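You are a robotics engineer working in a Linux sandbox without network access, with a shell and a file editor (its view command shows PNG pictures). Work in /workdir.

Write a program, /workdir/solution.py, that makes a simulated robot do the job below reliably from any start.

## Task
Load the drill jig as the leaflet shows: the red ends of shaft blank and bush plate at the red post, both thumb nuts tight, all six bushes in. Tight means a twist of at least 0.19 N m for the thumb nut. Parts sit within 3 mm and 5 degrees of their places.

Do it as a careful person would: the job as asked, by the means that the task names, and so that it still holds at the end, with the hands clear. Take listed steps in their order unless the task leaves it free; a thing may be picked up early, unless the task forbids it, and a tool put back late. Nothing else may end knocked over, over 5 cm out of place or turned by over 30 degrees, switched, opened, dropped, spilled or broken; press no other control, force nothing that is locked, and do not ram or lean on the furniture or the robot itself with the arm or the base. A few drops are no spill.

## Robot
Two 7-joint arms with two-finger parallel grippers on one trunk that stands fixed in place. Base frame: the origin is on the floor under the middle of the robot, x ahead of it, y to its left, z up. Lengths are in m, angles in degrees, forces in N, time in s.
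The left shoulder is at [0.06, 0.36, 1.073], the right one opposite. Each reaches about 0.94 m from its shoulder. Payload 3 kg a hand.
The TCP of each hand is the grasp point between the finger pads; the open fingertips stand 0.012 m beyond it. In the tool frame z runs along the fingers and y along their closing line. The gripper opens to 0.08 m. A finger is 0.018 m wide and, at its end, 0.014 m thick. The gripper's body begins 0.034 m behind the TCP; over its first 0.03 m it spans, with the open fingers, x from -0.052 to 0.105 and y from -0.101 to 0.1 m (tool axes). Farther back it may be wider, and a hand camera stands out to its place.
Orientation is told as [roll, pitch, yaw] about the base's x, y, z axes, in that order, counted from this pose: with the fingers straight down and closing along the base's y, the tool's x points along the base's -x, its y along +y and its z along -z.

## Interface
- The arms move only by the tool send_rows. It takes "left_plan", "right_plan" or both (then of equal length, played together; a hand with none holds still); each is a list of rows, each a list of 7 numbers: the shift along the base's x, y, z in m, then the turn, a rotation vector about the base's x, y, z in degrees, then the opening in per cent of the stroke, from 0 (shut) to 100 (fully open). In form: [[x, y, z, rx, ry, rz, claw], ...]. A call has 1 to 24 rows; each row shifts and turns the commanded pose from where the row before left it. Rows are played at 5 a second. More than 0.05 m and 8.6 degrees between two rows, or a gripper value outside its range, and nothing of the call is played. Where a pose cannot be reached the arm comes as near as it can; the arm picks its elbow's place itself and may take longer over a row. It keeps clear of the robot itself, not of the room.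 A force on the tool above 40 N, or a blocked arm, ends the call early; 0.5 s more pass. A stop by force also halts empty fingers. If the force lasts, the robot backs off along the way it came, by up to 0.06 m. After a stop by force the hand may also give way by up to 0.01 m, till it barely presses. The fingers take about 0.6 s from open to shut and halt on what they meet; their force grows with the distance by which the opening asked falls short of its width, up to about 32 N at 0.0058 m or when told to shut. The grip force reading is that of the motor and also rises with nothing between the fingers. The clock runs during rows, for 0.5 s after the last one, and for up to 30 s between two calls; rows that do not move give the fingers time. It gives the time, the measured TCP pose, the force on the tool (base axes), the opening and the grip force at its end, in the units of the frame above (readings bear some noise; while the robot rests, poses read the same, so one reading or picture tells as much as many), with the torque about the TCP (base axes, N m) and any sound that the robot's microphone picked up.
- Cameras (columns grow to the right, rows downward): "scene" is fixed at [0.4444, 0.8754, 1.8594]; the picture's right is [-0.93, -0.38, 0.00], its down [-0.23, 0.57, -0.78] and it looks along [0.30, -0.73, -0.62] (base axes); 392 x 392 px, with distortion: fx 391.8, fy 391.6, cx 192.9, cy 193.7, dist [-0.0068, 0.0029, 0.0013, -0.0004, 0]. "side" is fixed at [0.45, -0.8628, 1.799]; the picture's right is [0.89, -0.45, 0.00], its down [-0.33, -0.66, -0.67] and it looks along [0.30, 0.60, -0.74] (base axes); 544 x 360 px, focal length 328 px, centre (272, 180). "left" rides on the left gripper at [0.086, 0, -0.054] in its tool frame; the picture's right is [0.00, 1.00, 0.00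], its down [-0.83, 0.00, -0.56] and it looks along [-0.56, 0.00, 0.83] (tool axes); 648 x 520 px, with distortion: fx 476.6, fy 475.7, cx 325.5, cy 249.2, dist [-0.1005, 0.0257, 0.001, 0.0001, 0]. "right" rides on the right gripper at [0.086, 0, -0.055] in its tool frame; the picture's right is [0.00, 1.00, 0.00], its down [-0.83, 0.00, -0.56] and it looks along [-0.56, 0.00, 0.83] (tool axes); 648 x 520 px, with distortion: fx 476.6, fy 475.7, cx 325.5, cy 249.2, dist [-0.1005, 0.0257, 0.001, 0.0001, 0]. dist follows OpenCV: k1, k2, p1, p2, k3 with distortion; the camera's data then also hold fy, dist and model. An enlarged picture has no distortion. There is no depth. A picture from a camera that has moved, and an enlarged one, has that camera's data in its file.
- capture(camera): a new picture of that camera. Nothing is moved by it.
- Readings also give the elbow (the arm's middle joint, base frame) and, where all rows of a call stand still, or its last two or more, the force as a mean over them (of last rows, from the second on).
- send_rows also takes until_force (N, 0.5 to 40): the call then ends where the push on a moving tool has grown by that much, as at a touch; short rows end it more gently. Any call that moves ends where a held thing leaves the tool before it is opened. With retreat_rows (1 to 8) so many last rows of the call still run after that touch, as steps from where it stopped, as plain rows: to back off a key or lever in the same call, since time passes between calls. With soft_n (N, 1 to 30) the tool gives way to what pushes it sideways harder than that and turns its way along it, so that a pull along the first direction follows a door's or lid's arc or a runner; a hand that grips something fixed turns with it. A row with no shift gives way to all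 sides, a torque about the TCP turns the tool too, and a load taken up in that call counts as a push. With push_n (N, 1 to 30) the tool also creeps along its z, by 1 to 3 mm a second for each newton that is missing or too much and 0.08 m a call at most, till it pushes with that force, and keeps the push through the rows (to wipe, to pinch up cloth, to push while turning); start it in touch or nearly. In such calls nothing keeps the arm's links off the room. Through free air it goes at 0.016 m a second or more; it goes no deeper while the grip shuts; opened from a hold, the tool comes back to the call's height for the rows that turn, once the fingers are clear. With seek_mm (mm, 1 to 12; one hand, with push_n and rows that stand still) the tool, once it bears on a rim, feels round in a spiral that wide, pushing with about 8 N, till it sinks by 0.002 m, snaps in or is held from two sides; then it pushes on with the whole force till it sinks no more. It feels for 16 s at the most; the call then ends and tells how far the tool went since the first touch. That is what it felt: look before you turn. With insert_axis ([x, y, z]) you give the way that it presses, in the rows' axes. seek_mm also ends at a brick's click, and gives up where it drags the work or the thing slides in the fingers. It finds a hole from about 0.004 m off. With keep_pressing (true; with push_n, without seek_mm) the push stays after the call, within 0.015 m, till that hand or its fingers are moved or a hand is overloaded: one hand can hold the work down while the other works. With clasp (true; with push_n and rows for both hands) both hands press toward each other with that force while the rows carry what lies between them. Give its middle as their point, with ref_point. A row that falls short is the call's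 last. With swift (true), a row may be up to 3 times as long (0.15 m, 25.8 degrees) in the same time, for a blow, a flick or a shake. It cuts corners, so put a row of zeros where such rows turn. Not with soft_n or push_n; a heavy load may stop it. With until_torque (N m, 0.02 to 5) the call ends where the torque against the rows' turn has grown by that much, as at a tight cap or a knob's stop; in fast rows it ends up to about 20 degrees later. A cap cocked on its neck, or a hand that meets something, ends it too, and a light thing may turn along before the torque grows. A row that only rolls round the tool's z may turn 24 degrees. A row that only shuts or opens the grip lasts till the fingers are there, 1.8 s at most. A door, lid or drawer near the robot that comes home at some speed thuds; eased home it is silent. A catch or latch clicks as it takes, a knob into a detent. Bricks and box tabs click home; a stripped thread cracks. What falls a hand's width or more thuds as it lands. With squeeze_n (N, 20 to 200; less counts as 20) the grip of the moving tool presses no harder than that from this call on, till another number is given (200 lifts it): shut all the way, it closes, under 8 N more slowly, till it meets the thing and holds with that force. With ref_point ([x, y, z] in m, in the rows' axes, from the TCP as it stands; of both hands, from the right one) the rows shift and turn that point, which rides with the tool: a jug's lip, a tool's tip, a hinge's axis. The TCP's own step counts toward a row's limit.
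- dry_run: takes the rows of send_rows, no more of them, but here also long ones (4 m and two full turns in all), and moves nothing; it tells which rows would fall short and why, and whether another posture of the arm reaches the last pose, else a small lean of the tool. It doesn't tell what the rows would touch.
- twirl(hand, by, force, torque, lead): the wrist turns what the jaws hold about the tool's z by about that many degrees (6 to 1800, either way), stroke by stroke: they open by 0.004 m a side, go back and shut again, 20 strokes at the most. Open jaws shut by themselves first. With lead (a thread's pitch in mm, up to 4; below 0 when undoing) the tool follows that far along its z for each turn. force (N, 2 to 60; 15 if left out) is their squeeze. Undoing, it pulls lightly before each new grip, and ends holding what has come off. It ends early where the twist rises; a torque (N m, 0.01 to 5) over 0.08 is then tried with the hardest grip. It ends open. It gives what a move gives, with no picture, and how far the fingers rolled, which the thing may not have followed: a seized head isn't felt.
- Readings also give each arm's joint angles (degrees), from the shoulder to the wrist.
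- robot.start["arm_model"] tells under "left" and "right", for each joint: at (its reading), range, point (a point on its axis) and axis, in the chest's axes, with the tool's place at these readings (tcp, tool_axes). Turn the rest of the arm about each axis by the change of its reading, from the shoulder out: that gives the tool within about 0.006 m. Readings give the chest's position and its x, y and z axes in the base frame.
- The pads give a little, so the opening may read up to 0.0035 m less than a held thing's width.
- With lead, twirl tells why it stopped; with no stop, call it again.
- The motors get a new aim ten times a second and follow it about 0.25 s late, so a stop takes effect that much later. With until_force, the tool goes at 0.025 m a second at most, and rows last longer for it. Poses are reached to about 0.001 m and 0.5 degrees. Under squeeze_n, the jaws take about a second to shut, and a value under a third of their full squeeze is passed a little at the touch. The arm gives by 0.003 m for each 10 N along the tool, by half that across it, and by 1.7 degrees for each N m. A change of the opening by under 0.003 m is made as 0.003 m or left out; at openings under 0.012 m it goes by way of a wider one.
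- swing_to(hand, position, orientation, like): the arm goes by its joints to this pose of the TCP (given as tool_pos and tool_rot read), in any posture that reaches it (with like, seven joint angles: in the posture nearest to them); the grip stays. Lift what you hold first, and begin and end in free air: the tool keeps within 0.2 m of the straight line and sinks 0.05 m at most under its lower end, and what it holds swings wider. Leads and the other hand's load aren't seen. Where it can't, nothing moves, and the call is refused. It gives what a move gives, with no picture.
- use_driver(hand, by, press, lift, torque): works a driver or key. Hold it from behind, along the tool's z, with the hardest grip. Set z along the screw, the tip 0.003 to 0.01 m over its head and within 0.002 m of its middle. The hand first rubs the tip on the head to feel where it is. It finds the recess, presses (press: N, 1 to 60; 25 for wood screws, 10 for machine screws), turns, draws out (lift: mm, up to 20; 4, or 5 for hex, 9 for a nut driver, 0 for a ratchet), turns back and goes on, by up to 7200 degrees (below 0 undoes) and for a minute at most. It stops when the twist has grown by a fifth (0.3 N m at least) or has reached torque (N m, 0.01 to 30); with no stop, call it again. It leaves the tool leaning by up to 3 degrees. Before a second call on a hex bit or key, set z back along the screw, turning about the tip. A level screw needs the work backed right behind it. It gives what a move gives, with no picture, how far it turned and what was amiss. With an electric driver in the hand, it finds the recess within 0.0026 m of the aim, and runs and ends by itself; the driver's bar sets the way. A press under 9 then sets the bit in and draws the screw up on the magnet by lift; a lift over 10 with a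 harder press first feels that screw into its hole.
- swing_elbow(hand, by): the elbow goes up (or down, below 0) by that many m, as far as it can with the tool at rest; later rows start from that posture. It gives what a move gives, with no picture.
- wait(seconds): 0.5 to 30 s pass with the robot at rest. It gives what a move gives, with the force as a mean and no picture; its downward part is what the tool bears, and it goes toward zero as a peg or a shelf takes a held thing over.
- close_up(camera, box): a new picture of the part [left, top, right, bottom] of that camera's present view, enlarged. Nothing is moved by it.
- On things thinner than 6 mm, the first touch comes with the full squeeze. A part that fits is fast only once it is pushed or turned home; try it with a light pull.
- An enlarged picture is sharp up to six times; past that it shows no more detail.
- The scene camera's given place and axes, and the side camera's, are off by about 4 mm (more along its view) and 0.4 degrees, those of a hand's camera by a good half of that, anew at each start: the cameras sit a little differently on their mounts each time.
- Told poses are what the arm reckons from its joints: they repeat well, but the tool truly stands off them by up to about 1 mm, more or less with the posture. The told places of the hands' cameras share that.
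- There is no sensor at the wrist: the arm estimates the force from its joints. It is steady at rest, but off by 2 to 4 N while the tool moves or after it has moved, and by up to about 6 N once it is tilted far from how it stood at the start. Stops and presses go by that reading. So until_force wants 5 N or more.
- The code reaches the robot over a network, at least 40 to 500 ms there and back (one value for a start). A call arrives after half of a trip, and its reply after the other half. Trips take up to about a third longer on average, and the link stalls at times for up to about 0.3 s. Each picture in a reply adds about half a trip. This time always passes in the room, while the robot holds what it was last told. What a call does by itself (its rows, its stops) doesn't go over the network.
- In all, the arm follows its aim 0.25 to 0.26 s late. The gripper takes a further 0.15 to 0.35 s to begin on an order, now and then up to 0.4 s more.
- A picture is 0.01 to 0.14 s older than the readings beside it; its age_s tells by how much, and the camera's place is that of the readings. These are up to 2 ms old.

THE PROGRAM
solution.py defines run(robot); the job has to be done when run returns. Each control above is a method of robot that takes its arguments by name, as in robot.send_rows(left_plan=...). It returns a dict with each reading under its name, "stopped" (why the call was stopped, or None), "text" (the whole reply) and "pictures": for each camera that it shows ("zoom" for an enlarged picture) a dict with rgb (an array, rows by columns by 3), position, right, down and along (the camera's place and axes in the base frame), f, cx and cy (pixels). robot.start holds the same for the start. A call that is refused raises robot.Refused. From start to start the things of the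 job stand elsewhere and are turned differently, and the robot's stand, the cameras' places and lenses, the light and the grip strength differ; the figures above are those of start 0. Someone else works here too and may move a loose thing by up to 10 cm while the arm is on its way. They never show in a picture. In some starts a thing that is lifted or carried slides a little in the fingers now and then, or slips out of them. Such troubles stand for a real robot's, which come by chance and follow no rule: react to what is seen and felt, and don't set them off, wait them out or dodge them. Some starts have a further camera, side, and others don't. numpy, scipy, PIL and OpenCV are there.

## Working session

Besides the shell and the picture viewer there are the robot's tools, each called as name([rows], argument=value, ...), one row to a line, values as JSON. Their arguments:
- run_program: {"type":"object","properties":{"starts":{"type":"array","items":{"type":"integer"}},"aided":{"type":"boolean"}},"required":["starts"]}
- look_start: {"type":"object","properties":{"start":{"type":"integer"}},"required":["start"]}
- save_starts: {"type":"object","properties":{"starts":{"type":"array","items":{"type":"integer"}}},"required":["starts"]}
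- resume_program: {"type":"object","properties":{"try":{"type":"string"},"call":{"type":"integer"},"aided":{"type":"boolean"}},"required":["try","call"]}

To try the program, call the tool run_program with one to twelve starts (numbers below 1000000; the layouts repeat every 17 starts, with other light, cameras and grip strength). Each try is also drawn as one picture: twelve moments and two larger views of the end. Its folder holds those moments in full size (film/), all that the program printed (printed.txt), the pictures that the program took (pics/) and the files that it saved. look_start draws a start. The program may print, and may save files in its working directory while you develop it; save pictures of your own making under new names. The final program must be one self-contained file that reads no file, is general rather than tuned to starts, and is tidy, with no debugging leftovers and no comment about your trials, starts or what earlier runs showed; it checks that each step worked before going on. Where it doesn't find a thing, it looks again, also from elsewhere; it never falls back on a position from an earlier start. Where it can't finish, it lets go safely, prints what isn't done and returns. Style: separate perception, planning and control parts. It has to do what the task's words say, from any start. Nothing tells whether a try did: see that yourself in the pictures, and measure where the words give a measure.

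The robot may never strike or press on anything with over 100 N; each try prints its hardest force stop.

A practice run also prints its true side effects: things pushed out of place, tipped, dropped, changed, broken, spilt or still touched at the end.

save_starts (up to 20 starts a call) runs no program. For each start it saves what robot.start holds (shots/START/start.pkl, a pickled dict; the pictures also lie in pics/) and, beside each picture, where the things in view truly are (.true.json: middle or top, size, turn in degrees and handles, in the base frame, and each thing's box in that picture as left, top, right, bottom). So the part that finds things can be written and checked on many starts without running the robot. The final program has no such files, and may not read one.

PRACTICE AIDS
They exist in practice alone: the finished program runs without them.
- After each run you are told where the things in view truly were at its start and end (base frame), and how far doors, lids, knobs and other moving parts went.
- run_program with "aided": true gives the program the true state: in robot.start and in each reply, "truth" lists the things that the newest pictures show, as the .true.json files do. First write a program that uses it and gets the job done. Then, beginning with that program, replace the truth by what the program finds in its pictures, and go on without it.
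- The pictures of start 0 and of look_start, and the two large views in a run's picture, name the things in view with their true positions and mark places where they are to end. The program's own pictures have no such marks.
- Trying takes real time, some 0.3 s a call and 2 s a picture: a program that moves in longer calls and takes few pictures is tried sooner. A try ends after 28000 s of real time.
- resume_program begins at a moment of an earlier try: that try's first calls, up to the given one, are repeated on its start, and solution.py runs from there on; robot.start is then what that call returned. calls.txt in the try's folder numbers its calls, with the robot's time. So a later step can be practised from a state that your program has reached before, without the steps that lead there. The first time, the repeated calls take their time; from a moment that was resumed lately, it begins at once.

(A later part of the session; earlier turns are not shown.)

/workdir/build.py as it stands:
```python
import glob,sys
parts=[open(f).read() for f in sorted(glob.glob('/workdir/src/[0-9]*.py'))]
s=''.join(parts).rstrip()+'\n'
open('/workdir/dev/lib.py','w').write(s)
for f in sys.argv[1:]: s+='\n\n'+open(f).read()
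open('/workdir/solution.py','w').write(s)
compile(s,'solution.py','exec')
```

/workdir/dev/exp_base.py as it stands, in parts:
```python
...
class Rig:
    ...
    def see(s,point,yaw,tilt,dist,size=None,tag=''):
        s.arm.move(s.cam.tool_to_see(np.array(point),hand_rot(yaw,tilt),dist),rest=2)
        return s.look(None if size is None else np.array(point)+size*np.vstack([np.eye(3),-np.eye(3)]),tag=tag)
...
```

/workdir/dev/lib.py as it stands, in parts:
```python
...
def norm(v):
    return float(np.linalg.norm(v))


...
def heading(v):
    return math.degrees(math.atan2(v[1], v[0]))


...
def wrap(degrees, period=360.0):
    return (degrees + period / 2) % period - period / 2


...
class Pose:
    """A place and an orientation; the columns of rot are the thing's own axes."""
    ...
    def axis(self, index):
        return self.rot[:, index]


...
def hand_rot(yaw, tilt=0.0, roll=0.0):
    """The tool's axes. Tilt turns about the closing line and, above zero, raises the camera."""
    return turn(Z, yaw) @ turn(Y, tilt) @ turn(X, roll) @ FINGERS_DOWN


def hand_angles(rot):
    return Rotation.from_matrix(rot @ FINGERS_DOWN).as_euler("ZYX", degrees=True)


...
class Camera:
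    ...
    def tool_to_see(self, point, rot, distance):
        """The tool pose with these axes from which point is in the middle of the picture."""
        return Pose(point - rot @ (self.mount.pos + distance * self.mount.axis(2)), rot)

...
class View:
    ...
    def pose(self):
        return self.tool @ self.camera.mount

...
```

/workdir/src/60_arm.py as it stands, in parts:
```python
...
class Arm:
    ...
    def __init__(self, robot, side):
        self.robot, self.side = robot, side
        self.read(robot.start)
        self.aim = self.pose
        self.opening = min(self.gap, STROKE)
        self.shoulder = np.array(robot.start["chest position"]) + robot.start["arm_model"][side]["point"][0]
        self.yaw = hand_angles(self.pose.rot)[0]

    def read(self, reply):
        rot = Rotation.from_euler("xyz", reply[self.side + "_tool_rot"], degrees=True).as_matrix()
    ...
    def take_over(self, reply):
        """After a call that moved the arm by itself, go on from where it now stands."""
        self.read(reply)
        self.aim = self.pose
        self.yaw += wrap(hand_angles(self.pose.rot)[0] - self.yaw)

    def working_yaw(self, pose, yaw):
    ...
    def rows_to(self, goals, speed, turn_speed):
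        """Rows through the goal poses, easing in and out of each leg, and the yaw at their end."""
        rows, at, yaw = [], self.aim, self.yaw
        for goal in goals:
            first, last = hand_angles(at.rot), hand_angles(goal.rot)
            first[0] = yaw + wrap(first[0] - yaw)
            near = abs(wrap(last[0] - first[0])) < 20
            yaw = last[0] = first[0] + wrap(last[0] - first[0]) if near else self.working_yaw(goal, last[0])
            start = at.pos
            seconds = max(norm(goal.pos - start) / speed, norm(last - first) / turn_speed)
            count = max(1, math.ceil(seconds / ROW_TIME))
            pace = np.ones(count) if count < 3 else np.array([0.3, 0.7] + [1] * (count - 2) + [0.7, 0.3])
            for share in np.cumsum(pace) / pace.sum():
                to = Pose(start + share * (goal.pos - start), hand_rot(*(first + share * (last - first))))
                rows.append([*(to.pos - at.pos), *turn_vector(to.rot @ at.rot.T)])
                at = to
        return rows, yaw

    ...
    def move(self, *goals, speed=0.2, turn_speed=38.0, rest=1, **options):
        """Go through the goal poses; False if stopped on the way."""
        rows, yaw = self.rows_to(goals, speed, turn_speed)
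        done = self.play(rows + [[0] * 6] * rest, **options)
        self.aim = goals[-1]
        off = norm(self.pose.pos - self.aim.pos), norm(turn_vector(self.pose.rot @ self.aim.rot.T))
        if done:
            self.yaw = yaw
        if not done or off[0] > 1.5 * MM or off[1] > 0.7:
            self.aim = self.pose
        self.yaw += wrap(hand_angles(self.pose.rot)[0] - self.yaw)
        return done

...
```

```bash
cd /workdir; sed 's/the force on the tool changed by as much as was asked; the commanded pose now lies on the row.s line, as far along as the tool got/TOUCH/' runs/008*/printed.txt | cut -c1-500 | head -70
```

```text
[ 622.   -230.06  800.21] ang [-89.92   0.     0.  ] sup 0.64/854 [ 540.79 -266.58  800.63] ang [-85.13   0.     0.  ] sup 0.91/968 [ 87.48   0.38 -60.39]
up [ 543.1 -488.4  911.4] [-9.   0.1  0. ] F [-0.1  0.3 -4.4] gap 35.7 None
  above [-0.29 -0.24  9.24] [-0.5 -0.5 -3.8]
  down [ 0.11 -0.14  4.14] [ 0.3 -1.8 -2.7] ["stopped in row 7 (right hand): TOUCH"]
  seek [-0.49 -0.44  0.04] ['the right tool went since the first touch: [-0.0007, -0.0003, -0.0039]', 'stopped in row 3 (right hand): it sank and bears again, or is held from two sides; the commanded pose is now the measured one']
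up [ 632.2 -508.6  911. ] [-13.1  -0.1   0. ] F [-0.3  0.1 -2.6] gap 35.7 None
  above [-0.15  0.08  9.47] [ 0.7 -1.4 -3.1]
  down [0.65 0.28 0.47] [-1.7 -0.9  3.2] []
[ 474.7  -229.91  818.2 ] ang [90.02  0.    0.  ] sup 0.78/243
up [ 474.9 -230.   907. ] [-90.2   0.2   0.1] F [-0.2 -0.9 -4.3] gap 9.1 None
  above [ 0.2  -0.03  5.78] [-0.2 -0.3 -2.1]
  down [ 0.   -0.13 -1.42] [-0.3 -0.4  2.7] []
[([0.622, -0.23, 0.838], -90.0, 4)]
up [ 540.3 -265.8  899.2] [-85.1  -0.1   0.2] F [ 0.4  0.6 -5.2] gap 31.9 None
held [ 0.48 -0.14 -0.02] [ 0.1  -0.01 -0.  ] 0.9896907216494846 97
  above [-0.15 -0.26 29.71] [ 0.5 -0.6 -4.6]
  down [ 0.25 -0.06  6.91] [ 0.   0.6 -2.6] ["stopped in row 17 (right hand): TOUCH"]
  seek [0.35 0.34 0.61] ['the right tool went since the first touch: [0.0002, 0.0007, -0.0001]', 'stopped in row 3 (right hand): it sank and bears again, or is held from two sides; the commanded pose is now the measured one']
[([0.622, -0.23, 0.849], -90.0, 0)]
[443.87 -14.44 801.77] ang [0. 0. 0.] sup 0.87/68
up [444.1 -14.6 901. ] [ 0.  -0.3 -0.1] F [ 0.6 -1.3 -2.5] gap 24.7 None
  above [0.24 0.13 3.46] [ 0.  -0.8 -1.6]
  down [ 0.24 -0.07 -2.74] [-0.4 -2.1  0.4] []
[([0.622, -0.096, 0.871], 106.0, 0), ([0.467, -0.471, 0.807], -99.0, 0)]
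  twirl [ 0.24 -0.17 -6.74] [-110.6    1.     0.1] 0.0388 256.0 ['fingers rolled: 1100.0', 'strokes: 7']
[([0.622, -0.096, 0.866], 85.0, 0), ([0.467, -0.471, 0.807], -99.0, 0)]
  twirl [-0.16 -0.37 -8.24] [-111.4    1.3   -0.1] 0.0388 318.2 ['fingers rolled: 900.0', 'strokes: 6']
[([0.622, -0.096, 0.863], -96.0, 0), ([0.467, -0.471, 0.807], -99.0, 0)]
  twirl [ 0.34 -0.77 -8.94] [-48.6   0.7   0.5] 0.0388 355.9 ['fingers rolled: 292.0', 'strokes: 4', 'stopped: the twist at the wrist rose to the torque asked for']
[([0.622, -0.096, 0.862], 87.0, 0), ([0.467, -0.471, 0.807], -99.0, 0)]
[ 467.   -471.    800.21] ang [0. 0. 0.] sup 0.00/0
up [ 466.6 -470.2  899.8] [-0.2  0.1  0.3] F [-1.1 -0.9 -2.4] gap 24.7 None
  above [0.31 0.06 3.8 ] [-1.6 -1.1  0.2]
  down [ 0.11  0.16 -2.7 ] [-1.7 -0.5 -0.3] []
[([0.622, -0.096, 0.862], 87.0, 0), ([0.622, -0.364, 0.873], -10.0, 0)]
  twirl [ 0.61  0.06 -6.9 ] [-140.1    0.    -0.8] 0.0388 454.4 ['fingers rolled: 1130.0', 'strokes: 7']
[([0.622, -0.096, 0.862], 87.0, 0), ([0.622, -0.364, 0.867], -65.0, 0)]
  twirl [ 0.71  0.66 -9.9 ] [-141.     0.3   -0.3] 0.0388 517.3 ['fingers rolled: 900.0', 'strokes: 6']
[([0.622, -0.096, 0.862], 87.0, 0), ([0.622, -0.364, 0.864], 114.0, 0)]
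  twirl [  0.41   0.36 -11.4 ] [-8.7  0.   0.1] 0.0388 565.1 ['fingers rolled: 407.0', 'strokes: 5', 'stopped: the twist at the wrist rose to the torque asked for']
[([0.622, -0.096, 0.862], 87.0, 0), ([0.622, -0.364, 0.862], 96.0, 0)]
  twirl [ 0.11  0.16 -8.5 ] [-138.1    0.5   -0.1] 0.0391 626.6 ['fingers rolled: 850.0', 'strokes: 6']
[([0.622, -0.096, 0.862], 87.0, 0), ([0.622, -0.364, 0.862], 92.0, 0)]
[534.  10. 805.] ang [0. 0. 0.] sup 0.00/0
up [532.9   9.4 912.2] [ 0.  -0.1 -0.3] F [-0.8 -1.1 -1.7] gap 14.8 None
  above [-0.1  -0.44 12.89] [ 0.1 -0.4  0.3]
  down [-0.1   0.06 -0.01] [-0.1  1.5  0.8] ["stopped in row 11 (right hand): TOUCH"]
[([0.622, -0.302, 0.855], 0.0, 0), ([0.489, -0.054, 0.81], 127.0, 0), ([0.609, 0.091, 0.81], 49.0, 0), ([0.57, -0.026, 0.815], -90.0, 0), ([0.662, -0.018, 0.81], 115.0, 0), ([0.697, -0.103, 0.81], 103.0, 0)]
[489.04 -53.15 801.16] ang [0. 0. 0.] sup 0.86/64
up [489.4 -54.2 909.3] [-0.1  0.  -0.2] F [-1.1 -0.2 -1.5] gap 14.4 None
  above [-0.19  0.1  12.85] [-1.  -0.4 -1. ]
  down [-0.29 -0.1  10.35] [-0.9 -0.4 -1.4] ["stopped in row 6 (right hand): TOUCH"]
  seek [-0.29  0.3  -0.45] ['the right tool went since the first touch: [-0.0007, 0.0004, -0.0106]', 'stopped in row 3 (right hand): it sank and bears again, or is held from two sides; the commanded pose is now the measured one']
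[([0.622, -0.302, 0.855], 0.0, 0), ([0.622, -0.263, 0.855], -142.0, 0), ([0.609, 0.091, 0.81], 49.0, 0), ([0.57, -0.026, 0.815], -90.0, 0), ([0.662, -0.018, 0.81], 115.0, 0), ([0.697, -0.103, 0.81], 103.0, 0)]
[608.39  91.58 801.16] ang [0. 0. 0.] sup 0.88/64
up [607.7  90.5 901.6] [ 0.   0.5 -1.4] F [-1.  -0.5 -2.5] gap 0.0 None
  above [ 0.61  0.05 13.54] [-1.9 -0.3 -1.5]
  down [ 0.61  0.25 -2.56] [-1.1 -0.9  0.6] []
[([0.622, -0.302, 0.855], 0.0, 0), ([0.622, -0.263, 0.855], -142.0, 0), ([0.609, 0.092, 0.81], 49.0, 0), ([0.57, -0.026, 0.815], -90.0, 0), ([0.662, -0.018, 0.81], 115.0, 0), ([0.697, -0.103, 0.81], 103.0, 0)]
```

```bash
cd /workdir; python3 - <<'E'
s=open('src/60_arm.py').read()
s=s.replace("""        self.yaw = hand_angles(self.pose.rot)[0]

""","""
""")
s=s.replace("""        self.aim = self.pose
        self.yaw += wrap(hand_angles(self.pose.rot)[0] - self.yaw)

    def working_yaw""","""        self.aim = self.pose

    def working_yaw""")
s=s.replace('''"""Rows through the goal poses, easing in and out of each leg, and the yaw at their end."""
        rows, at, yaw = [], self.aim, self.yaw''','''"""Rows through the goal poses, easing in and out of each leg."""
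        rows, at = [], self.aim
        yaw = heading(at.pos - self.shoulder) - self.joints[6]''')
s=s.replace("return rows, yaw","return rows").replace("rows, yaw = self.rows_to","rows = self.rows_to")
s=s.replace("""        if done:
            self.yaw = yaw
""","").replace("""        self.yaw += wrap(hand_angles(self.pose.rot)[0] - self.yaw)
""","")
open('src/60_arm.py','w').write(s)
E
cat > dev/exp4.py <<'E'
def reach(a,p):
    w=p.pos-0.207*p.axis(2)-a.shoulder; z=p.axis(2); al=w@z; side=norm(w-al*z)
    return math.hypot(al,side-0.088)
def run(robot):
    g=Rig(robot); a=g.arm
    g.left.move(Pose([0.38,0.45,1.2],hand_rot(0)),speed=.24)
    T={}
    def note():
        for t in g.truth: T[(t['name'],tuple(t['centre']))]=t
    g.see([0.58,-0.27,0.8],0,22,0.52,tag='over'); note()
    sh=[t for t in T.values() if t['name']=='shaft blank'][0]
    J=np.array([sh['centre'][0]+.148,sh['centre'][1],0.81])
    for dx,dy,yaw,tilt,d in ((-.04,-.22,0,22,.32),(-.04,-.10,90,5,.26),(-.02,-.20,180,10,.30),(-.05,0,180,34,.30),(0,.24,180,18,.30),(-.04,.07,90,10,.24),(-.04,.06,0,0,.26),(-.03,.26,0,0,.30),(-.04,.31,-65,25,.30),(-.04,.20,-65,34,.30),(-.04,-.08,-85,5,.24)):
        P=J+[dx,dy,0]; goal=g.cam.tool_to_see(P,hand_rot(yaw,tilt),d)
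        g.see(P,yaw,tilt,d,tag='survey'); note()
        if norm(a.pose.pos-goal.pos)>.002 or a.stopped: print('short',dx,dy,round(reach(a,goal),3),norm(a.pose.pos-goal.pos),a.joints,a.stopped)
    things=sorted([t for t in T.values() if t['name'] in('drill bush','vee block','thumb nut')],key=lambda t:t['centre'][1])
    for k,(yaw,tilt) in enumerate(((-65,34),(20,0))):
        for t in things[::-1 if k else 1]:
            goal=g.cam.tool_to_see(np.array(t['centre']),hand_rot(yaw,tilt),.2)
            g.see(t['centre'],yaw,tilt,.2,.025 if t['name']!='vee block' else .035,tag=t)
            if norm(a.pose.pos-goal.pos)>.002 or a.stopped: print('short',t['centre'],round(reach(a,goal),3),norm(a.pose.pos-goal.pos),a.joints,a.stopped)
    pickle.dump(list(T.values()),open('truth.pkl','wb'))
E
python3 build.py dev/exp_base.py dev/exp4.py
```

```text
(no output)
```

run_program(starts=[18,20,21,31], aided=true)

```text
start 18: the program ran to its end; ended at 89 s after 65 calls; force stops 0; side effects: none; picture: runs/009_start18/film.png
truly, at the start (base frame, m): vee block middle [0.664, -0.514, 0.815], turned -128.0 degrees; vee block middle [0.766, -0.529, 0.815], turned -3.0 degrees; shaft blank middle [0.574, -0.28, 0.819], turned 90.0 degrees; bush plate middle [0.63, -0.269, 0.806], turned 92.0 degrees; drill bush middle [0.67, 0.003, 0.81], turned 127.0 degrees; drill bush middle [0.608, -0.04, 0.81], turned -65.0 degrees; drill bush middle [0.689, -0.107, 0.807], turned 98.0 degrees; drill bush middle [0.761, -0.093, 0.81], turned 46.0 degrees; drill bush middle [0.781, 0.015, 0.81], turned 13.0 degrees; drill bush middle [0.775, -0.041, 0.81], turned -138.0 degrees; thumb nut middle [0.541, -0.022, 0.807], turned 35.0 degrees; thumb nut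 middle [0.54, -0.498, 0.807], turned 178.0 degrees; green plug middle [0.563, 0.071, 0.806], turned -180.0 degrees; red plug middle [0.594, 0.076, 0.806], turned 0.0 degrees; blue plug middle [0.621, 0.071, 0.806], turned -180.0 degrees; yellow plug middle [0.65, 0.076, 0.806], turned -180.0 degrees
truly, at the end (base frame, m): vee block middle [0.664, -0.514, 0.815], turned -128.0 degrees; vee block middle [0.766, -0.529, 0.815], turned -3.0 degrees; shaft blank middle [0.574, -0.28, 0.819], turned 90.0 degrees; bush plate middle [0.63, -0.269, 0.806], turned 92.0 degrees; drill bush middle [0.67, 0.003, 0.81], turned 127.0 degrees; drill bush middle [0.608, -0.04, 0.81], turned -65.0 degrees; drill bush middle [0.689, -0.107, 0.807], turned 98.0 degrees; drill bush middle [0.761, -0.093, 0.81], turned 46.0 degrees; drill bush middle [0.781, 0.015, 0.81], turned 13.0 degrees; drill bush middle [0.775, -0.041, 0.81], turned -138.0 degrees; thumb nut middle [0.541, -0.022, 0.807], turned 35.0 degrees; thumb nut middle [0.54, -0.498, 0.807], turned 178.0 degrees; power key of the roller stand middle [0.842, -0.46, 0.821], slid to -0.0 (shut 0.0, open 0.002); idle roller middle [0.871, -0.46, 0.85], turned to 0.0 degrees (shut 0.0, open 360.0); driven roller middle [0.899, -0.46, 0.85], turned to 0.0 degrees (shut 0.0, open 360.0); reject crate middle [0.92, -0.14, 0.837], turned -90.0 degrees
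truly, parts that move: idle roller turns from 0 (shut) to 360 (open) degrees: 0 at the start, 0 to 0 on the way, 0 at the end; power key of the roller stand slides from 0 (shut) to 2 (open) mm: -0 at the start, -0 to -0 on the way, -0 at the end; driven roller turns from 0 (shut) to 360 (open) degrees: 0 at the start, 0 to 0 on the way, 0 at the end
short -0.04 0.06 0.501 0.0020462388363339285 [  1.   12.4  13.6 118.7  -3.7  49.3  16.9] None
short [0.766, -0.529, 0.815] 0.753 0.02893712081939835 [-23.5  70.2   9.7  28.   14.  102.7  49.3] None
short [0.781, 0.015, 0.81] 0.734 0.01491825138008477 [10.7 72.9 22.4 29.7 12.1 83.1 81.5] None
short [0.781, 0.015, 0.81] 0.699 0.03739617490340814 [10.7 73.7 23.8 28.5 10.2 84.3 80.8] None

start 20: the program ran to its end; ended at 90 s after 65 calls; force stops 0; side effects: none; picture: runs/009_start20/film.png
truly, at the start (base frame, m): vee block middle [0.733, -0.267, 0.815], turned -25.0 degrees; vee block middle [0.586, -0.53, 0.815], turned 135.0 degrees; shaft blank middle [0.524, -0.28, 0.819], turned 90.0 degrees; bush plate middle [0.577, -0.278, 0.806], turned -88.0 degrees; drill bush middle [0.584, -0.04, 0.815], turned -90.0 degrees; drill bush middle [0.584, -0.076, 0.815], turned -90.0 degrees; drill bush middle [0.744, 0.007, 0.81], turned -125.0 degrees; drill bush middle [0.695, -0.034, 0.808], turned -93.0 degrees; drill bush middle [0.702, -0.106, 0.808], turned -8.0 degrees; drill bush middle [0.634, 0.03, 0.81], turned 32.0 degrees; thumb nut middle [0.51, 0.007, 0.807], turned 46.0 degrees; thumb nut middle [0.497, -0.481, 0.807], turned -141.0 degrees; red plug middle [0.544, 0.076, 0.806], turned 0.0 degrees; green plug middle [0.513, 0.071, 0.806], turned -180.0 degrees; blue plug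 middle [0.571, 0.071, 0.806], turned -180.0 degrees; yellow plug middle [0.6, 0.076, 0.806], turned -180.0 degrees
truly, at the end (base frame, m): vee block middle [0.733, -0.267, 0.815], turned -25.0 degrees; vee block middle [0.586, -0.53, 0.815], turned 135.0 degrees; shaft blank middle [0.524, -0.28, 0.819], turned 90.0 degrees; bush plate middle [0.577, -0.278, 0.806], turned -88.0 degrees; drill bush middle [0.584, -0.04, 0.815], turned -90.0 degrees; drill bush middle [0.584, -0.076, 0.815], turned -90.0 degrees; drill bush middle [0.744, 0.007, 0.81], turned -125.0 degrees; drill bush middle [0.695, -0.034, 0.808], turned -93.0 degrees; drill bush middle [0.702, -0.106, 0.808], turned -8.0 degrees; drill bush middle [0.634, 0.03, 0.81], turned 32.0 degrees; thumb nut middle [0.51, 0.007, 0.807], turned 46.0 degrees; thumb nut middle [0.497, -0.481, 0.807], turned -141.0 degrees; power key of the roller stand middle [0.792, -0.46, 0.821], slid to -0.0 (shut 0.0, open 0.002); idle roller middle [0.822, -0.46, 0.85], turned to 0.0 degrees (shut 0.0, open 360.0); driven roller middle [0.848, -0.46, 0.85], turned to 0.0 degrees (shut 0.0, open 360.0)
truly, parts that move: power key of the roller stand slides from 0 (shut) to 2 (open) mm: -0 at the start, -0 to -0 on the way, -0 at the end; idle roller turns from 0 (shut) to 360 (open) degrees: 0 at the start, 0 to 0 on the way, 0 at the end; driven roller turns from 0 (shut) to 360 (open) degrees: 0 at the start, 0 to 0 on the way, 0 at the end

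start 21: the program ran to its end; ended at 118 s after 65 calls; force stops 0; side effects: none; picture: runs/009_start21/film.png
truly, at the start (base frame, m): vee block middle [0.746, -0.367, 0.815], turned -52.0 degrees; vee block middle [0.624, -0.418, 0.815], turned -16.0 degrees; shaft blank middle [0.524, -0.23, 0.819], turned 90.0 degrees; bush plate middle [0.566, -0.21, 0.806], turned -88.0 degrees; drill bush middle [0.592, 0.044, 0.808], turned 0.0 degrees; drill bush middle [0.584, -0.026, 0.815], turned -90.0 degrees; drill bush middle [0.738, 0.0, 0.81], turned 12.0 degrees; drill bush middle [0.622, -0.062, 0.807], turned 61.0 degrees; drill bush middle [0.521, -0.002, 0.81], turned 52.0 degrees; drill bush middle [0.679, 0.11, 0.81], turned -44.0 degrees; thumb nut middle [0.504, -0.056, 0.807], turned -77.0 degrees; thumb nut middle [0.57, -0.401, 0.807], turned -113.0 degrees; red plug middle [0.544, 0.126, 0.806], turned 0.0 degrees; green plug middle [0.513, 0.121, 0.806], turned 180.0 degrees; blue plug middle [0.571, 0.121, 0.806], turned 180.0 degrees; yellow plug middle [0.6, 0.126, 0.806], turned 180.0 degrees
truly, at the end (base frame, m): vee block middle [0.746, -0.367, 0.815], turned -52.0 degrees; vee block middle [0.624, -0.418, 0.815], turned -16.0 degrees; shaft blank middle [0.524, -0.23, 0.819], turned 90.0 degrees; bush plate middle [0.566, -0.21, 0.806], turned -88.0 degrees; drill bush middle [0.592, 0.044, 0.808], turned 0.0 degrees; drill bush middle [0.584, -0.026, 0.815], turned -90.0 degrees; drill bush middle [0.738, 0.0, 0.81], turned 12.0 degrees; drill bush middle [0.622, -0.062, 0.807], turned 61.0 degrees; drill bush middle [0.521, -0.002, 0.81], turned 52.0 degrees; drill bush middle [0.679, 0.11, 0.81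], turned -44.0 degrees; thumb nut middle [0.504, -0.056, 0.807], turned -77.0 degrees; thumb nut middle [0.57, -0.401, 0.807], turned -113.0 degrees; power key of the roller stand middle [0.792, -0.41, 0.821], slid to -0.0 (shut 0.0, open 0.002); idle roller middle [0.821, -0.41, 0.85], turned to 0.0 degrees (shut 0.0, open 360.0); driven roller middle [0.848, -0.41, 0.85], turned to 0.0 degrees (shut 0.0, open 360.0); reject crate middle [0.87, -0.09, 0.837], turned -90.0 degrees
truly, parts that move: power key of the roller stand slides from 0 (shut) to 2 (open) mm: -0 at the start, -0 to -0 on the way, -0 at the end; idle roller turns from 0 (shut) to 360 (open) degrees: 0 at the start, 0 to 0 on the way, 0 at the end; driven roller turns from 0 (shut) to 360 (open) degrees: 0 at the start, 0 to 0 on the way, 0 at the end

start 31: the program ran to its end; ended at 126 s after 65 calls; force stops 0; side effects: none; picture: runs/009_start31/film.png
truly, at the start (base frame, m): vee block middle [0.54, -0.519, 0.815], turned -83.0 degrees; vee block middle [0.683, -0.546, 0.815], turned 143.0 degrees; shaft blank middle [0.474, -0.28, 0.819], turned 90.0 degrees; bush plate middle [0.538, -0.28, 0.806], turned -88.0 degrees; drill bush middle [0.577, 0.018, 0.81], turned 141.0 degrees; drill bush middle [0.532, -0.115, 0.808], turned -177.0 degrees; drill bush middle [0.452, -0.001, 0.81], turned 65.0 degrees; drill bush middle [0.622, -0.105, 0.808], turned 179.0 degrees; drill bush middle [0.661, -0.017, 0.81], turned 109.0 degrees; drill bush middle [0.658, 0.029, 0.81], turned 35.0 degrees; thumb nut middle [0.472, -0.068, 0.807], turned 42.0 degrees; thumb nut middle [0.476, -0.448, 0.807], turned -67.0 degrees; blue plug middle [0.521, 0.071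, 0.806], turned -180.0 degrees; yellow plug middle [0.55, 0.076, 0.806], turned -180.0 degrees; red plug middle [0.494, 0.076, 0.806], turned 0.0 degrees; green plug middle [0.463, 0.071, 0.806], turned -180.0 degrees
truly, at the end (base frame, m): vee block middle [0.54, -0.519, 0.815], turned -83.0 degrees; vee block middle [0.683, -0.546, 0.815], turned 143.0 degrees; shaft blank middle [0.474, -0.28, 0.819], turned 90.0 degrees; bush plate middle [0.538, -0.28, 0.806], turned -88.0 degrees; drill bush middle [0.577, 0.018, 0.81], turned 141.0 degrees; drill bush middle [0.532, -0.115, 0.808], turned -177.0 degrees; drill bush middle [0.452, -0.001, 0.81], turned 65.0 degrees; drill bush middle [0.622, -0.105, 0.808], turned 179.0 degrees; drill bush middle [0.661, -0.017, 0.81], turned 109.0 degrees; drill bush middle [0.658, 0.029, 0.81], turned 35.0 degrees; thumb nut middle [0.472, -0.068, 0.807], turned 42.0 degrees; thumb nut middle [0.476, -0.448, 0.807], turned -67.0 degrees; power key of the roller stand middle [0.742, -0.46, 0.821], slid to -0.0 (shut 0.0, open 0.002); idle roller middle [0.772, -0.46, 0.85], turned to 0.0 degrees (shut 0.0, open 360.0); driven roller middle [0.798, -0.46, 0.85], turned to 0.0 degrees (shut 0.0, open 360.0)
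truly, parts that move: power key of the roller stand slides from 0 (shut) to 2 (open) mm: -0 at the start, -0 to -0 on the way, -0 at the end; idle roller turns from 0 (shut) to 360 (open) degrees: 0 at the start, 0 to 0 on the way, 0 at the end; driven roller turns from 0 (shut) to 360 (open) degrees: 0 at the start, 0 to 0 on the way, 0 at the end
```

```bash
cd /workdir; ls runs
```

```text
002_start3
003_start0
004_start0
005_start0
006_start0
007_start0
008_start0
009_start18
009_start20
009_start21
009_start31
```

```bash
cd /workdir && ls -R src dev runs | head -80 && cat build.py && cat src/00_head.py src/10_shapes.py
```

```text
dev:
exp1.py
exp2.py
exp3.py
exp4.py
exp_base.py
geo.py
lib.py
lib0.py
m1.py
m2.py
m3.pkl
m3.py
m4.py
m5.py
m6.py
mont.py
ov.py
ov0.png
ov1.png
ov2.png
ov2.py
ov3.png
t.png
t2.png
tr.py
util.py

runs:
002_start3
003_start0
004_start0
005_start0
006_start0
007_start0
008_start0
009_start18
009_start20
009_start21
009_start31

runs/002_start3:
pics

runs/002_start3/pics:
000_left.json
000_left.png
000_right.json
000_right.png
000_scene.json
000_scene.png
000_side.json
000_side.png

runs/003_start0:
calls.txt
film
film.png
pics
printed.txt
solution.py

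runs/003_start0/film:
00_0s.png
01_0s.png
02_0s.png
03_8s.png
04_8s.png
05_8s.png
06_8s.png
07_8s.png
08_8s.png
09_11s.png
10_11s.png
11_11s.png

runs/003_start0/pics:
000_left.json
000_left.png
000_right.json
import glob,sys
parts=[open(f).read() for f in sorted(glob.glob('/workdir/src/[0-9]*.py'))]
s=''.join(parts).rstrip()+'\n'
open('/workdir/dev/lib.py','w').write(s)
for f in sys.argv[1:]: s+='\n\n'+open(f).read()
open('/workdir/solution.py','w').write(s)
compile(s,'solution.py','exec')
"""Load the drill jig: vee blocks, shaft blank, bush plate, thumb nuts, drill bushes.

The right arm does the work and sees with its hand camera; the left arm stands aside.
The file has four parts: the shapes of the things, perception, planning and control,
followed by the job itself. Lengths are in metres and angles in degrees.
"""

import math
from dataclasses import dataclass

import cv2
import numpy as np
from scipy import ndimage
from scipy.spatial.transform import Rotation

MM = 0.001
X, Y, Z = np.eye(3)


# ======================================================================================
# Geometry
# ======================================================================================

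def unit(v):
    v = np.asarray(v, float)
    return v / np.maximum(np.linalg.norm(v, axis=-1, keepdims=True), 1e-12)


def norm(v):
    return float(np.linalg.norm(v))


def turn(axis, degrees):
    return Rotation.from_rotvec(np.asarray(axis, float) * degrees, degrees=True).as_matrix()


def turn_vector(rot):
    return Rotation.from_matrix(rot).as_rotvec(degrees=True)


def heading(v):
    return math.degrees(math.atan2(v[1], v[0]))


def angle_between(a, b):
    return math.degrees(math.acos(np.clip(unit(a) @ unit(b), -1, 1)))


def wrap(degrees, period=360.0):
    return (degrees + period / 2) % period - period / 2


def shortest_turn(a, b):
    """The smallest rotation that takes direction a to direction b."""
    axis = np.cross(a, b)
    return turn(unit(axis) if norm(axis) > 1e-9 else X, angle_between(a, b))


class Pose:
    """A place and an orientation; the columns of rot are the thing's own axes."""

    def __init__(self, pos, rot=None):
        self.pos = np.array(pos, float)
        self.rot = np.eye(3) if rot is None else np.array(rot, float)

    def __call__(self, points):
        return np.asarray(points, float) @ self.rot.T + self.pos

    def __matmul__(self, other):
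        return Pose(self(other.pos), self.rot @ other.rot)

    def inverse(self):
        return Pose(-self.rot.T @ self.pos, self.rot.T)

    def local(self, points):
        return (np.asarray(points, float) - self.pos) @ self.rot

    def shifted(self, shift):
        return Pose(self.pos + shift, self.rot)

    def axis(self, index):
        return self.rot[:, index]


FINGERS_DOWN = np.diag([-1.0, 1.0, -1.0])


def hand_rot(yaw, tilt=0.0, roll=0.0):
    """The tool's axes. Tilt turns about the closing line and, above zero, raises the camera."""
    return turn(Z, yaw) @ turn(Y, tilt) @ turn(X, roll) @ FINGERS_DOWN


def hand_angles(rot):
    return Rotation.from_matrix(rot @ FINGERS_DOWN).as_euler("ZYX", degrees=True)


# ======================================================================================
# Shapes of the things
#
# Each thing has its origin in the middle of its underside (the shaft: on its axis), z up,
# and, if it has a red end, x toward that end.
# ======================================================================================

POST_X = 134 * MM
POCKET_X = (53.7 * MM, -61.7 * MM)
POCKET_FLOOR, DECK_TOP, SHOULDER_TOP, STUD_TOP = 10 * MM, 16 * MM, 43 * MM, 68 * MM
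JIG_HALF = (155 * MM, 33 * MM)
PLATE_HALF, PLATE_HEIGHT = (149 * MM, 16 * MM), 12 * MM
BUSH_HOLE_X = tuple(x * MM for x in (72, 33, 6, -21, -48, -75))
VEE_HALF, VEE_HEIGHT, GROOVE = (15 * MM, 18 * MM), 30 * MM, 9 * MM
SHAFT_HALF, SHAFT_RADIUS = 125 * MM, 5 * MM
NUT_RADIUS, NUT_HEIGHT = 13 * MM, 14 * MM
HEAD_RADIUS, SHANK_RADIUS, SHANK_LENGTH, BUSH_HEIGHT = 8 * MM, 4.4 * MM, 10 * MM, 20 * MM
RACK_HALF, RACK_HEIGHT = (54 * MM, 32 * MM), 15 * MM


def line(a, b, step=2.5 * MM):
    """Points along a straight edge, clear of its corners, with their directions."""
    a, b = np.asarray(a, float), np.asarray(b, float)
    count = max(2, int(norm(b - a) / step))
    share = 0.06 + 0.88 * (np.arange(count) + 0.5) / count
    return a + share[:, None] * (b - a), np.tile(unit(b - a), (count, 1))


def frame(x0, x1, y0, y1, z, step=2.5 * MM):
    corners = [(x0, y0, z), (x1, y0, z), (x1, y1, z), (x0, y1, z)]
    return [line(corners[i - 1], corners[i], step) for i in range(4)]


def circle(centre, radius, count=16, toward=None):
    """Points round a circle about z; with toward, only the part that faces that place."""
    angle = np.arange(count) * 2 * np.pi / count
    out = np.stack([np.cos(angle), np.sin(angle), 0 * angle], axis=1)
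    if toward is not None:
        out = out[out @ (toward - centre) > radius]
    return np.asarray(centre) + radius * out, np.cross(Z, out)


def flanks(x, radius, z0, z1, eye, step=2 * MM):
    """The two outline edges of an upright cylinder at (x, 0), as seen from eye."""
    to_eye = (eye - x * X) * [1, 1, 0]
    near = radius / max(norm(to_eye), 1e-9)
    if near > 0.7:
        return []
    ahead, aside = unit(to_eye), np.cross(Z, unit(to_eye)) * math.sqrt(1 - near ** 2)
    feet = [x * X + radius * (near * ahead + side * aside) for side in (1, -1)]
    return [line(foot + z0 * Z, foot + z1 * Z, step) for foot in feet]


def prism(profile, half_length, eye, step=2 * MM):
    """The edges that eye sees of a body drawn out along x from an anticlockwise (y, z) profile."""
    corners = np.array([(0, y, z) for y, z in profile])
    sides = np.roll(corners, -1, axis=0) - corners
    facing = np.einsum("ij,ij->i", np.cross(sides, X), eye - corners) > 0
    edges = []
    for i, corner in enumerate(corners):
        outer = np.cross(sides[i - 1], sides[i])[0] > 0
        if (facing[i - 1] or facing[i]) if outer else (facing[i - 1] and facing[i]):
            edges.append(line(corner - half_length * X, corner + half_length * X, step))
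        for end in (1, -1):
            if facing[i] or end * eye[0] > half_length:
                start = corner + end * half_length * X
                edges.append(line(start, start + sides[i], step))
    return edges


def post_edges(eye):
    edges = []
    for x in (POST_X, -POST_X):
        edges += flanks(x, 8 * MM, DECK_TOP + 2 * MM, SHOULDER_TOP - 2 * MM, eye)
        edges += flanks(x, 4 * MM, SHOULDER_TOP + 2 * MM, STUD_TOP - 2 * MM, eye)
        edges.append(circle((x, 0, STUD_TOP), 3 * MM, 12))
    return edges


def jig_edges(eye):
    edges = post_edges(eye) + frame(112 * MM, 145 * MM, -27 * MM, -11 * MM, DECK_TOP, 4 * MM)
    for x in POCKET_X:
        edges += frame(x - 15.5 * MM, x + 15.5 * MM, -18.5 * MM, 18.5 * MM, DECK_TOP, 4 * MM)
    for x in (151 * MM, -151 * MM):
        edges += [circle((x, y, 12.5 * MM), 4.2 * MM, 8) for y in (26 * MM, -26 * MM)]
    return edges


def plate_edges(eye):
    (x, y), z = PLATE_HALF, PLATE_HEIGHT
    edges = frame(-x, x, -y, y, z, 8 * MM)
    edges += [line((band, -y, z), (band, y, z), 4 * MM) for band in (92 * MM, 116 * MM)]
    edges += [circle((hole, 0, z), 4.55 * MM, 14) for hole in BUSH_HOLE_X]
    return edges + [circle((hole, 0, z), 4.15 * MM, 14) for hole in (POST_X, -POST_X)]


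def vee_edges(eye):
    (x, y), z = VEE_HALF, VEE_HEIGHT
    profile = [(-y, 0), (y, 0), (y, z), (GROOVE, z), (0, z - GROOVE), (-GROOVE, z), (-y, z)]
    return prism(profile, x, eye)


def shaft_edges(eye):
    along_x = turn(Y, 90)
    eye = along_x.T @ eye
    edges = flanks(0, SHAFT_RADIUS, -112 * MM, 94 * MM, eye, 4 * MM)
    edges += flanks(0, 4 * MM, 96 * MM, SHAFT_HALF, eye)
    edges += [circle(95 * MM * Z, 4.5 * MM, 24, eye)]
    edges += [circle(end * SHAFT_HALF * Z, 3.6 * MM, 24, eye) for end in (1, -1)]
    return [(points @ along_x.T, ways @ along_x.T) for points, ways in edges]


def nut_edges(eye):
    top = NUT_HEIGHT * Z
    edges = [circle(top, 12 * MM, 36), circle(top, 4.7 * MM, 20)]
    return edges + flanks(0, NUT_RADIUS, 1 * MM, NUT_HEIGHT - 1 * MM, eye)


def bush_edges(eye):
    top = BUSH_HEIGHT * Z
    edges = flanks(0, HEAD_RADIUS, SHANK_LENGTH + 1 * MM, BUSH_HEIGHT - 1 * MM, eye, 1 * MM)
    if eye[2] > BUSH_HEIGHT:
        return edges + [circle(top, 7.3 * MM, 32), circle(top, 3 * MM, 16)]
    return edges
```

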